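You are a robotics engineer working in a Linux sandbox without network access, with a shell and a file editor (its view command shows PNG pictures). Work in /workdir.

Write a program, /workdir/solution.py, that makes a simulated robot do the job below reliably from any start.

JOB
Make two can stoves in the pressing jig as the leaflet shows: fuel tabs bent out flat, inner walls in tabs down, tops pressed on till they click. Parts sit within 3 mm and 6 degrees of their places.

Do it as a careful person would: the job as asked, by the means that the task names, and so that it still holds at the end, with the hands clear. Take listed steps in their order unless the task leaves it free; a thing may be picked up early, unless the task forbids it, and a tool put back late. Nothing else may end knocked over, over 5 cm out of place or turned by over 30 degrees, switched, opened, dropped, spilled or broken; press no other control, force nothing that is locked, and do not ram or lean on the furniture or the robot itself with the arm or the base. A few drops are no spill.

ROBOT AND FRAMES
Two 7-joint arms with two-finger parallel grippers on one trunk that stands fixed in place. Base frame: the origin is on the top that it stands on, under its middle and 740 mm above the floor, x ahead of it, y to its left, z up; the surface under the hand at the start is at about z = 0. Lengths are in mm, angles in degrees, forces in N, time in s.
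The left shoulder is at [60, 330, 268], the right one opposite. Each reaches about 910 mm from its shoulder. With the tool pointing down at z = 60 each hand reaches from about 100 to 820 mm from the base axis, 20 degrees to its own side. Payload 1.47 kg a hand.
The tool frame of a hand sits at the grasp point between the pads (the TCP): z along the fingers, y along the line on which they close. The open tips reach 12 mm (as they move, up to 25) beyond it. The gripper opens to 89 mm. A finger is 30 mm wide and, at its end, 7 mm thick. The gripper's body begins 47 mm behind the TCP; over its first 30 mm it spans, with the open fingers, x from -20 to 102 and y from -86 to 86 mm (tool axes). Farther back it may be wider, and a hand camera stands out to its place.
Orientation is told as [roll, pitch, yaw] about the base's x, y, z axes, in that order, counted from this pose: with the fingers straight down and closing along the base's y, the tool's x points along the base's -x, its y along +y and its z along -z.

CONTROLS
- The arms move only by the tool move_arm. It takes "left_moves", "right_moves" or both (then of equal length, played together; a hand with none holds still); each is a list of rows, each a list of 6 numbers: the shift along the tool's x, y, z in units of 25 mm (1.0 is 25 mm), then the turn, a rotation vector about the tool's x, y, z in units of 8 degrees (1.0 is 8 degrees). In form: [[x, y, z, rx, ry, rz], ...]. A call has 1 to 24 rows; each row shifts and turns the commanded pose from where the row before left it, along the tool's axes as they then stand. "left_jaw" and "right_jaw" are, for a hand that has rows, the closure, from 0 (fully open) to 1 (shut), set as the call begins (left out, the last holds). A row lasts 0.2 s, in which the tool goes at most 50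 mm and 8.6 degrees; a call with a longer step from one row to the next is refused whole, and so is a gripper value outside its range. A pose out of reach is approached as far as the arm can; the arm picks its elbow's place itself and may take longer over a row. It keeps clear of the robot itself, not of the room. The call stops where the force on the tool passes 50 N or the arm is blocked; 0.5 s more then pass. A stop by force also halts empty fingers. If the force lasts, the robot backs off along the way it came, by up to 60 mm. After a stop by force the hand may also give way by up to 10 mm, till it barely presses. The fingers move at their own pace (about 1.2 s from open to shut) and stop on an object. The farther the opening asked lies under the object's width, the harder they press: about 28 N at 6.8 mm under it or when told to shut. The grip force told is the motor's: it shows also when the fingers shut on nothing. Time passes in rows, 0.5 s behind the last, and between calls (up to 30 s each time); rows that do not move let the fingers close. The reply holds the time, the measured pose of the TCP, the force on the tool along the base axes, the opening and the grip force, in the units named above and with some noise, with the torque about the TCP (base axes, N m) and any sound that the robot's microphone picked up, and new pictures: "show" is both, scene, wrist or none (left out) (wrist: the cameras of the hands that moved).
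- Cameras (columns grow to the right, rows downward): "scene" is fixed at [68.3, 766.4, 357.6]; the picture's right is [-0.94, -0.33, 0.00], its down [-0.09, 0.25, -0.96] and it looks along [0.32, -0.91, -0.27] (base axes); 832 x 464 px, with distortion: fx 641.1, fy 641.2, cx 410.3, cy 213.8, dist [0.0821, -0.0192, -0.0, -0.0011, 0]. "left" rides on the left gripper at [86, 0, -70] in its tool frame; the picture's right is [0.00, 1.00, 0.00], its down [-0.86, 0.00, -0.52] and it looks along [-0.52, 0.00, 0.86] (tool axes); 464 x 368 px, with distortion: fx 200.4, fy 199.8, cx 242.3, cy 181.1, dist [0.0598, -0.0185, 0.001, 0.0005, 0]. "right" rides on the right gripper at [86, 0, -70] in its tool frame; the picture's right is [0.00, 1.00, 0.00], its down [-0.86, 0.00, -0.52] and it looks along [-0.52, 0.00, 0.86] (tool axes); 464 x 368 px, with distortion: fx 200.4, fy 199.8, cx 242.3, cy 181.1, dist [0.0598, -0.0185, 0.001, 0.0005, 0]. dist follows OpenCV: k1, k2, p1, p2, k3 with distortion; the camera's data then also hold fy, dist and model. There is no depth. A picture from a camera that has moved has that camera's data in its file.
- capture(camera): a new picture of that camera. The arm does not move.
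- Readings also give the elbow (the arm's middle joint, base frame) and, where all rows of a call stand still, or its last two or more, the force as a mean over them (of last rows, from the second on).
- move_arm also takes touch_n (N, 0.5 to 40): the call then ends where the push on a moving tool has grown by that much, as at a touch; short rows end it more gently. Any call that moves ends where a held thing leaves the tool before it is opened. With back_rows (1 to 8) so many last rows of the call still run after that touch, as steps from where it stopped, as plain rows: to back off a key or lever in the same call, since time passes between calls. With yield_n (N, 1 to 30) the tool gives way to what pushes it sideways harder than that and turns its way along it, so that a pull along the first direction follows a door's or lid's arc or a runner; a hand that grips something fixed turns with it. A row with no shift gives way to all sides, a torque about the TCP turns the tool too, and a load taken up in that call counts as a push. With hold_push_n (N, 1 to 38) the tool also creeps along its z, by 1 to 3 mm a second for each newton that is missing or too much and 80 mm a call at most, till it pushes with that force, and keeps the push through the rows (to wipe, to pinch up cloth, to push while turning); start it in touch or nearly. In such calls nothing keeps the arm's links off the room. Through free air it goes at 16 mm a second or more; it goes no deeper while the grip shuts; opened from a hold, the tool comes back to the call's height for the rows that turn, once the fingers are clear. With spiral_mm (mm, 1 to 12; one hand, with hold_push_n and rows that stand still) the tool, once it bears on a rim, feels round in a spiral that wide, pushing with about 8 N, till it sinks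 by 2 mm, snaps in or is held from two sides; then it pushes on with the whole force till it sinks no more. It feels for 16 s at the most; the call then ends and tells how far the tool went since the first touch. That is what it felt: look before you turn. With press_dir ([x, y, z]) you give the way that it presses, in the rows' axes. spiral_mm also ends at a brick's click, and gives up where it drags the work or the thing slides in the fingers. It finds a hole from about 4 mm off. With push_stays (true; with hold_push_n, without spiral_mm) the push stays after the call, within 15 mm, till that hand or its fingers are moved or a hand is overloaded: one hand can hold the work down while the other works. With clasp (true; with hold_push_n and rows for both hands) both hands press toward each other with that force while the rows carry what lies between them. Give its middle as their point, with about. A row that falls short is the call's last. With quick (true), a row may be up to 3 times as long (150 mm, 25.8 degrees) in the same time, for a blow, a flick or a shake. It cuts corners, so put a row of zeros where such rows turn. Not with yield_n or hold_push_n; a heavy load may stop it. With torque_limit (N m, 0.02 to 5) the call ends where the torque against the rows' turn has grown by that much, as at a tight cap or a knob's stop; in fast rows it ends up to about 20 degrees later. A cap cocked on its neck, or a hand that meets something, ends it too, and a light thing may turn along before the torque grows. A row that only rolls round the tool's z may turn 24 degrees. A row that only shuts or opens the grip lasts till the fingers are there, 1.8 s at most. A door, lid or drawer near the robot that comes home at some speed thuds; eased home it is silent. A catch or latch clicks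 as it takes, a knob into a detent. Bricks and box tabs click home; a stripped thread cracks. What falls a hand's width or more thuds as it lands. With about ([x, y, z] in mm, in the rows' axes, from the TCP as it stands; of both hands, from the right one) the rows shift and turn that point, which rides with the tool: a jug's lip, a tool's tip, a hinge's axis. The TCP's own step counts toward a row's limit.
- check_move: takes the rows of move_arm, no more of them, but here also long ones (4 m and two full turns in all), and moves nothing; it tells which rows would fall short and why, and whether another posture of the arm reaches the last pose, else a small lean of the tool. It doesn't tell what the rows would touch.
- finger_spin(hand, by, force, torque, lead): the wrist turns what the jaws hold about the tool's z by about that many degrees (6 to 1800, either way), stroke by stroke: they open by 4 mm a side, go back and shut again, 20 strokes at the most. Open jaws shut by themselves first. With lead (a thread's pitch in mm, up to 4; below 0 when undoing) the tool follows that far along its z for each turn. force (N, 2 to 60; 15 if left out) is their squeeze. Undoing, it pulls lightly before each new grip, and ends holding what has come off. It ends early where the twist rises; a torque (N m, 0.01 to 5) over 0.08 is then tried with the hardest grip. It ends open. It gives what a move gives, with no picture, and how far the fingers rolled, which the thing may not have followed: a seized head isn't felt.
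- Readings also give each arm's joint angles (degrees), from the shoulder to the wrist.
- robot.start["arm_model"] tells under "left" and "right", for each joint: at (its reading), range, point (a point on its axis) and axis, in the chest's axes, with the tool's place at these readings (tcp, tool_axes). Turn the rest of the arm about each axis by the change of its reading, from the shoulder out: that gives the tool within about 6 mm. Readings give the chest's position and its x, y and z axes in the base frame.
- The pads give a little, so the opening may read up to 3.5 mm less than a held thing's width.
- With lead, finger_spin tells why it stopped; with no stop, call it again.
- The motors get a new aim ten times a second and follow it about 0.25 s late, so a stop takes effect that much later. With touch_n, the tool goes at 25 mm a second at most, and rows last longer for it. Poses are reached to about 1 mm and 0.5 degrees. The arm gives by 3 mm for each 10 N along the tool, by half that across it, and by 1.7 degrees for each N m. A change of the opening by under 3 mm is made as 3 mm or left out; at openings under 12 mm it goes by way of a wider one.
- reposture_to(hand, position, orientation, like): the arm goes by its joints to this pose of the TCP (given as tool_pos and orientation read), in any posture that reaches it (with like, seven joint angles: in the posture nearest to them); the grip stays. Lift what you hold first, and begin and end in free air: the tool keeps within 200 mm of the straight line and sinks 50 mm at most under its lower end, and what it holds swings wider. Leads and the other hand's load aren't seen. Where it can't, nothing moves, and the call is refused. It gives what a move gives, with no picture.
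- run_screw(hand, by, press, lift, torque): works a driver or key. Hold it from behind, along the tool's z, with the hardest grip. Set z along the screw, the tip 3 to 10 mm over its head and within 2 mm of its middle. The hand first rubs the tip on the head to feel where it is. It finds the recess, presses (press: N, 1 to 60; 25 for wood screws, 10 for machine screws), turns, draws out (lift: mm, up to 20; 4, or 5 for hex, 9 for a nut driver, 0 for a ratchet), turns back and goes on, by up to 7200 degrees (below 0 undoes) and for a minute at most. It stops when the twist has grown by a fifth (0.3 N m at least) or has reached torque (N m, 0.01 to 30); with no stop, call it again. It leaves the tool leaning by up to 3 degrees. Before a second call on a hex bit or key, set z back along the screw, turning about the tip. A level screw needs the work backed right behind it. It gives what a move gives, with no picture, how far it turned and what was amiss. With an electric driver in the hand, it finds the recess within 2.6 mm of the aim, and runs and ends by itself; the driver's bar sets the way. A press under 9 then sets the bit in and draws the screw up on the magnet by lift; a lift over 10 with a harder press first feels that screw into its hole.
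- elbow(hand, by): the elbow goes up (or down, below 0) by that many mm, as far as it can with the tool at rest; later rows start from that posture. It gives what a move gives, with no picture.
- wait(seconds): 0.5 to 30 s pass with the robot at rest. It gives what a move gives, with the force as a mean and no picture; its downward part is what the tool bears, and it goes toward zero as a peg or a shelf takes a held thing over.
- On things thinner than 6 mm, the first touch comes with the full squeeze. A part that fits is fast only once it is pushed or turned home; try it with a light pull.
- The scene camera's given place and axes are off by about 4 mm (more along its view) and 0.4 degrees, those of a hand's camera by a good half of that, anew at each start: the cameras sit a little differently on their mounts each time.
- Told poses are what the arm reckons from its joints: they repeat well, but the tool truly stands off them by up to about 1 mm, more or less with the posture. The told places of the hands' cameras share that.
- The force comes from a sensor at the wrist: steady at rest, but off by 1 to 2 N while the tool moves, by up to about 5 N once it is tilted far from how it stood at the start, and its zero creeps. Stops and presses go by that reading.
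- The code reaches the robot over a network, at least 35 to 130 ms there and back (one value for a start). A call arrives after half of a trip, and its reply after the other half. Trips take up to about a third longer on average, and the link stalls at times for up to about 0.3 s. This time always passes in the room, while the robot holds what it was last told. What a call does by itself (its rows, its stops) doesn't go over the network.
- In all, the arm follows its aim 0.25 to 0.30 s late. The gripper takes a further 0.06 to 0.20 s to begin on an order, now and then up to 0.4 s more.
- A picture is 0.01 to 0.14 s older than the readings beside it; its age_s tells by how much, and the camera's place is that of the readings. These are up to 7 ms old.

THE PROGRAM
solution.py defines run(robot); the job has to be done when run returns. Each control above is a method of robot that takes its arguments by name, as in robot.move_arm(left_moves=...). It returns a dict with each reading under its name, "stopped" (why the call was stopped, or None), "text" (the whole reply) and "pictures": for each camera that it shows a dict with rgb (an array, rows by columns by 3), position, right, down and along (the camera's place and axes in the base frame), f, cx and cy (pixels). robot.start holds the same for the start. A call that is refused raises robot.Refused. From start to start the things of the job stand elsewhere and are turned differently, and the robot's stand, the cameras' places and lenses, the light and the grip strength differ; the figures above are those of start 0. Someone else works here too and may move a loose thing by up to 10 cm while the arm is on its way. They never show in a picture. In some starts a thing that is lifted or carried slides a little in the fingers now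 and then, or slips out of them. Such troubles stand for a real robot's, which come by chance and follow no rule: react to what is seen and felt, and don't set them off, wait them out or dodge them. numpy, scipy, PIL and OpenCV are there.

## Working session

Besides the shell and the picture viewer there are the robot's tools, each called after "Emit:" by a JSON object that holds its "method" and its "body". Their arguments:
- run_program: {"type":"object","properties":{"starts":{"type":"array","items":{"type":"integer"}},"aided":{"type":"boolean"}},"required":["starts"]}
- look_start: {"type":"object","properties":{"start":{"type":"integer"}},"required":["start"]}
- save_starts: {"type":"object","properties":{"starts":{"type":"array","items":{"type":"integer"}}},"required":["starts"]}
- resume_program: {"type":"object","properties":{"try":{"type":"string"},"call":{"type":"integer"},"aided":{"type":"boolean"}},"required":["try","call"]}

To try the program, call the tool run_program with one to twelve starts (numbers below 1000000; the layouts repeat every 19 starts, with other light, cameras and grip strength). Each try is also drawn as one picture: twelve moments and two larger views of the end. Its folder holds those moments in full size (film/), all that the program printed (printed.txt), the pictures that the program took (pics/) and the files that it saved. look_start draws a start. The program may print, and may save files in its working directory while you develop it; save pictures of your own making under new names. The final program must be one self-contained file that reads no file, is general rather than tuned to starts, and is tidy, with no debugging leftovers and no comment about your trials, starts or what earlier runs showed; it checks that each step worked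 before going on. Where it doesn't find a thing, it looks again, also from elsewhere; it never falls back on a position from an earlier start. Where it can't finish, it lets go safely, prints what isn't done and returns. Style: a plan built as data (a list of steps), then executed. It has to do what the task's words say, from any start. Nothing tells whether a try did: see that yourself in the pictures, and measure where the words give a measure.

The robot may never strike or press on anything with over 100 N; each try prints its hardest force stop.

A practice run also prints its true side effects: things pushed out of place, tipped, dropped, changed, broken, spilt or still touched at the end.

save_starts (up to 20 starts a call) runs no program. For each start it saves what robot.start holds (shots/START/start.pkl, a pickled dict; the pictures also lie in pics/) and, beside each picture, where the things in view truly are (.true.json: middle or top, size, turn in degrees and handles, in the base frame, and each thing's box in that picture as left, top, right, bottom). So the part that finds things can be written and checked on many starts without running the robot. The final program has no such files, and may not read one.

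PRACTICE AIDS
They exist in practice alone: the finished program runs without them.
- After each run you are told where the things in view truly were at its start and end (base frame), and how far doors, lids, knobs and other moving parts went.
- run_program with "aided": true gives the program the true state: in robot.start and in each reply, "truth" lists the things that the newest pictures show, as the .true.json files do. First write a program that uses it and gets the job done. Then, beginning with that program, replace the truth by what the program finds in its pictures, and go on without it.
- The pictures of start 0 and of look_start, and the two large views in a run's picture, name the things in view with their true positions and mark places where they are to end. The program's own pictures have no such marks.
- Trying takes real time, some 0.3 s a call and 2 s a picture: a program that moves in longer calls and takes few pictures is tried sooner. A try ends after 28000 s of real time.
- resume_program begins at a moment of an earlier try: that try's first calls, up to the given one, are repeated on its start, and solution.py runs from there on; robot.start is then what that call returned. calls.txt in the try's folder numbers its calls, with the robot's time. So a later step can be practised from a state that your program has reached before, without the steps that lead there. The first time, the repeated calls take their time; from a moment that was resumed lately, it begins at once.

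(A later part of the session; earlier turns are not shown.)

View /workdir/dev/end_036.png

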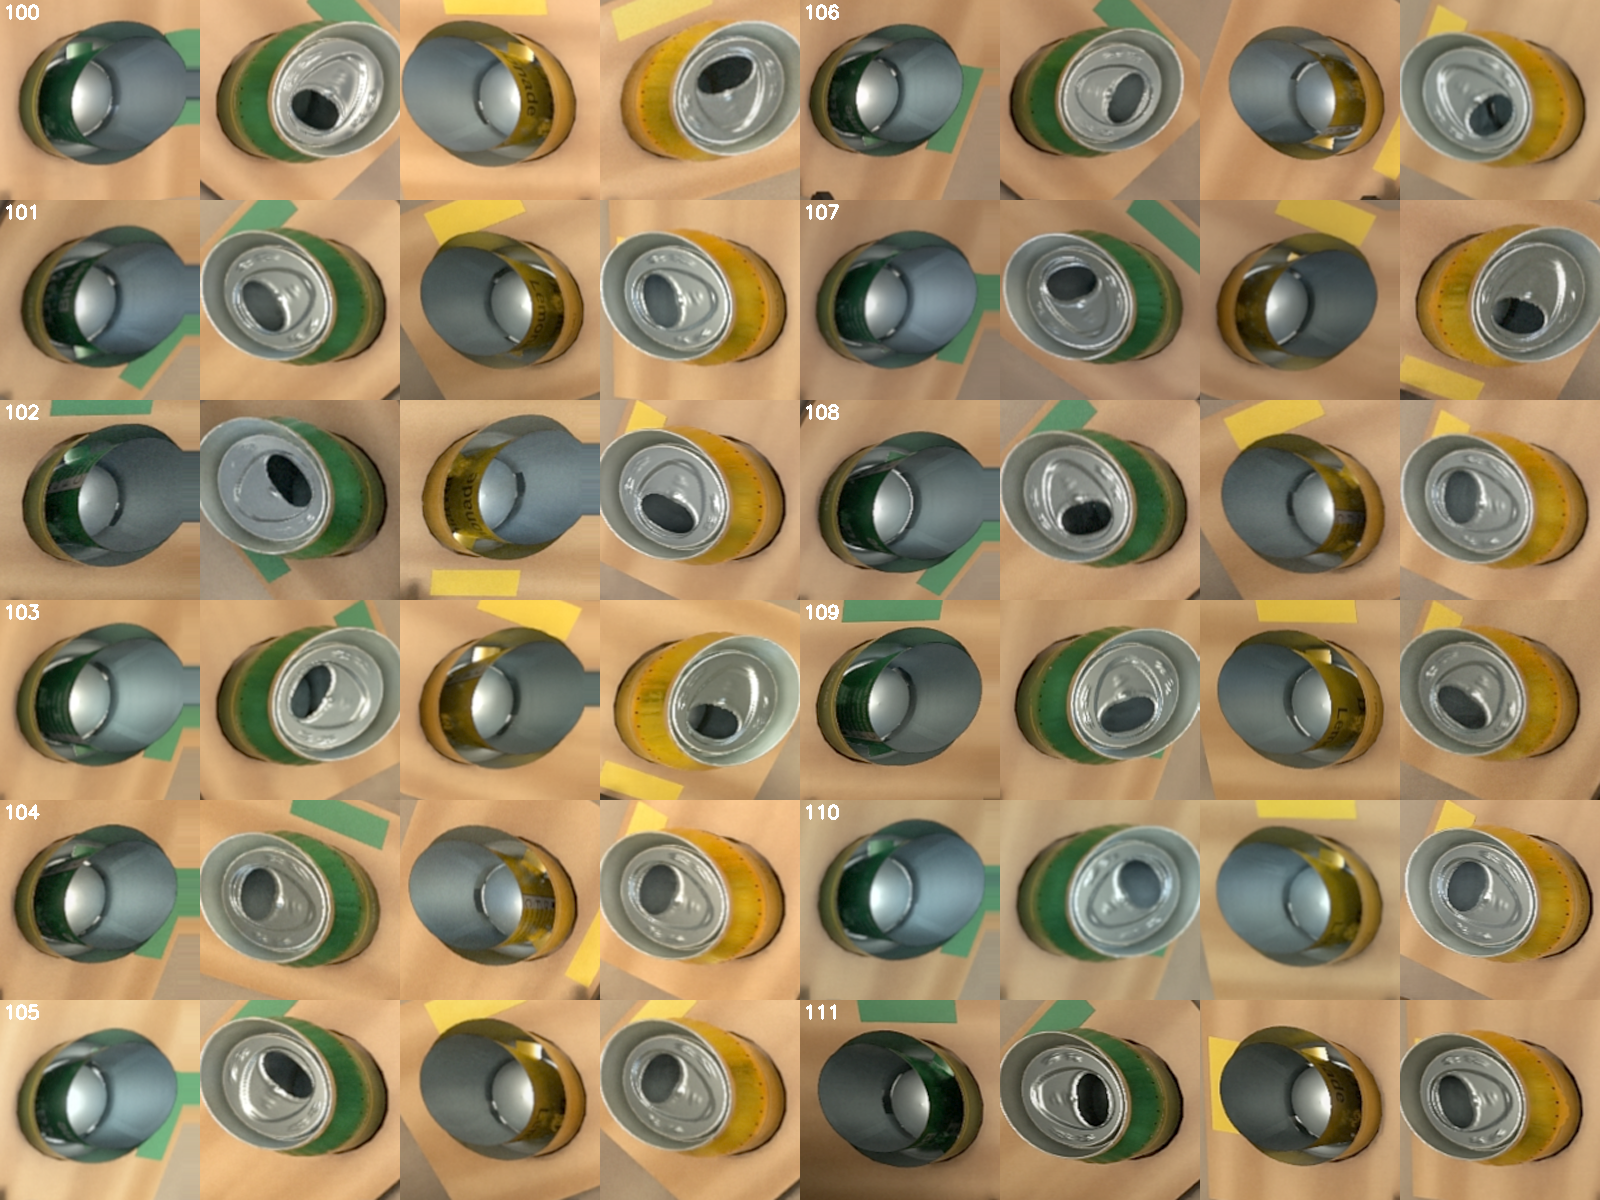

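```bash
cd /workdir/runs; cat > ../dev/piclist.py <<'E'
import sys,glob
fs=sorted([f.split('/')[-1] for f in glob.glob(f'{sys.argv[1]}/pics/*.png')],key=lambda f:int(f.split('_')[0]))
print(' '.join(f.split('_')[0]+f.split('_')[1][0] for f in fs))
E
for s in 105 106 110; do echo $s; python3 ../dev/piclist.py 036_start$s; done; cat ../dev/mont.py
```

```text
105
000s 000l 000r 005l 008l 012l 017r 020r 024r 027r 034r 039r 044r 051l 057l 062l 067l 072l 075l 079l 083l 088r 091r 095r 098r 103l 108l 113l 118l 123l 128l 134r 138r 143r 148r 152r 157r 161r 166r 170r 175r 179r 184r 189r 193r 198r 202r 211r 235r 240r 244r 262r 267r 271r 278l 282l 286l 291l 297l 303l 309r 313r 317r 323r 327r 331r 335r 339r 344r 348r 352r 357r 363l 374l 395l 399l 403l 407l 411l 415l 420l 443r 457r 461r 465r 471l 482l 548l 562l 566l 570l 575l 583l 662l 678l 683l 687l 691l 701l 764l 780l 784l 788l 793r 798r 802r 806r 828l 844l 848l 852l 856l 864l 935l 949l 953l 957l 961l 969l 1028l 1043l 1047l 1051l 1055l 1065l 1142l 1159l 1163l 1167l 1172l 1176l 1180l 1184l 1188l 1192l 1196l 1206l 1234l 1238l 1242l 1249r 1253r 1257r 1263l 1268l 1272l 1276l 1285l 1312l 1316l 1320l 1324l 1328l 1332l 1336l 1342l 1346l 1353r 1364r 1390r 1394r 1398r 1434r 1438r 1442r 1446r 1450r 1454r 1458r 1462r 1466r 1470r 1480r 1506r 1510r 1514r 1544r 1548r 1552r
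106
000s 000l 000r 005l 008l 012l 017r 020r 024r 029r 035r 040r 045r 051l 057l 062l 067l 072l 075l 079l 082l 087r 091r 094r 098r 103l 107l 112l 118r 123r 128r 132r 137r 141r 147l 152l 157l 162r 167r 172r 176r 181r 185r 190r 194r 199r 203r 212r 242r 246r 251r 256l 260l 265l 269l 280l 306l 310l 315l 319l 323l 327l 332l 352r 367r 371r 375r 379r 389r 460r 474r 478r 483r 487r 496r 558r 575r 579r 583r 587r 595r 661r 676r 680r 684r 688r 692r 696r 700r 722l 737l 741l 745l 749l 757l 825l 840l 844l 848l 852l 863l 924l 940l 944l 948l 952l 961l 1031l 1045l 1049l 1053l 1057l 1065l 1139l 1153l 1157l 1161l 1165l 1169l 1173l 1179r 1183r 1187r 1191r 1202r 1230r 1234r 1238r 1242r 1246r 1250r 1257l 1261l 1266l 1270l 1278l 1307l 1311l 1316l 1320l 1324l 1328l 1332l 1336l 1340l 1344l 1354l 1380l 1385l 1389l 1422l 1426l 1431l 1435l 1439l 1443l 1447l 1451l 1456l 1461r 1469r 1473r 1477r 1481r 1485r 1489r 1493r 1501r 1526r 1531r 1535r 1569r 1573r 1577r
110
000s 000l 000r 005l 008l 012l 017r 021r 024r 029r 035r 041r 046r 052l 058l 063l 068l 073l 076l 080l 084l 089r 092r 095r 099r 104l 109l 113l 119r 124r 129r 133r 138r 143r 147r 152r 156r 161r 165r 170r 175r 179r 184r 188r 193r 197r 201r 210r 221l 224l 228l 231l 235r 238r 241r 245r 249r 253r 257r 264l 268l 273l 278r 282r 286r 291r 295r 299r 303r 308r 312r 316r 321r 325r 329r 333r 337r 342r 346r 350r 357l 367l 397l 401l 405l 409l 413l 417l 422l 445r 462r 466r 470r 474r 485r 555r 572r 576r 580r 584r 594r 664r 681r 685r 689r 693r 703r 762r 775r 779r 783r 787r 792r 796r 800r 817l 833l 837l 841l 845l 855l 926l 941l 945l 949l 953l 961l 1033l 1046l 1050l 1054l 1058l 1068l 1141l 1154l 1158l 1162l 1166l 1170l 1174l 1180r 1184r 1188r 1192r 1203r 1230r 1234r 1238r 1242r 1246r 1250r 1256l 1260l 1266l 1270l 1280l 1307l 1311l 1315l 1319l 1324l 1328l 1332l 1336l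 1340l 1344l 1352l 1375l 1379l 1383l 1415l 1419l 1423l 1427l 1431l 1435l 1440r 1444r 1448r 1452r 1462r 1477r 1503r 1507r 1511r 1543r 1547r 1551r
import sys,pickle,numpy as np
from PIL import Image,ImageDraw
# usage: mont.py out cols scale crop(x0,y0,x1,y1|-) files...
out,cols,sc,crop=sys.argv[1],int(sys.argv[2]),float(sys.argv[3]),sys.argv[4]
ims=[]
for f in sys.argv[5:]:
    im=Image.fromarray(pickle.load(open(f,'rb'))['pic']['rgb']) if f.endswith('pkl') else Image.open(f).convert('RGB')
    if crop!='-': im=im.crop(tuple(map(int,crop.split(','))))
    im=im.resize((int(im.width*sc),int(im.height*sc)),Image.BICUBIC); ImageDraw.Draw(im).text((3,3),f.split('/')[-1],fill=(0,255,255)); ims.append(im)
W=max(i.width for i in ims);H=max(i.height for i in ims)
M=Image.new('RGB',(W*cols,H*((len(ims)+cols-1)//cols)))
for i,im in enumerate(ims): M.paste(im,((i%cols)*W,(i//cols)*H))
M.save(out)
```

```bash
cd /workdir/runs; P=036_start106/pics; python3 ../dev/mont.py ../dev/m.png 3 1.1 - $P/1451_left.png $P/1461_right.png $P/1493_right.png $P/1501_right.png $P/749_left.png $P/757_left.png 036_start110/pics/210_right.png 036_start110/pics/224_left.png 036_start110/pics/249_right.png; sed -n 287,293p 036_start105/calls.txt; sed -n 250,258p 036_start105/calls.txt
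```

```text
287 462.5 s reposture_to
288 463.9 s move_arm
289 464.1 s capture
290 466.8 s move_arm
291 469.6 s reposture_to
292 471.1 s move_arm
293 471.2 s capture
250 405.6 s move_arm
251 405.7 s capture
252 407.0 s move_arm
253 409.3 s reposture_to
254 410.6 s reposture_to
255 412.6 s reposture_to
256 414.1 s move_arm
257 414.3 s capture
258 415.3 s move_arm
```

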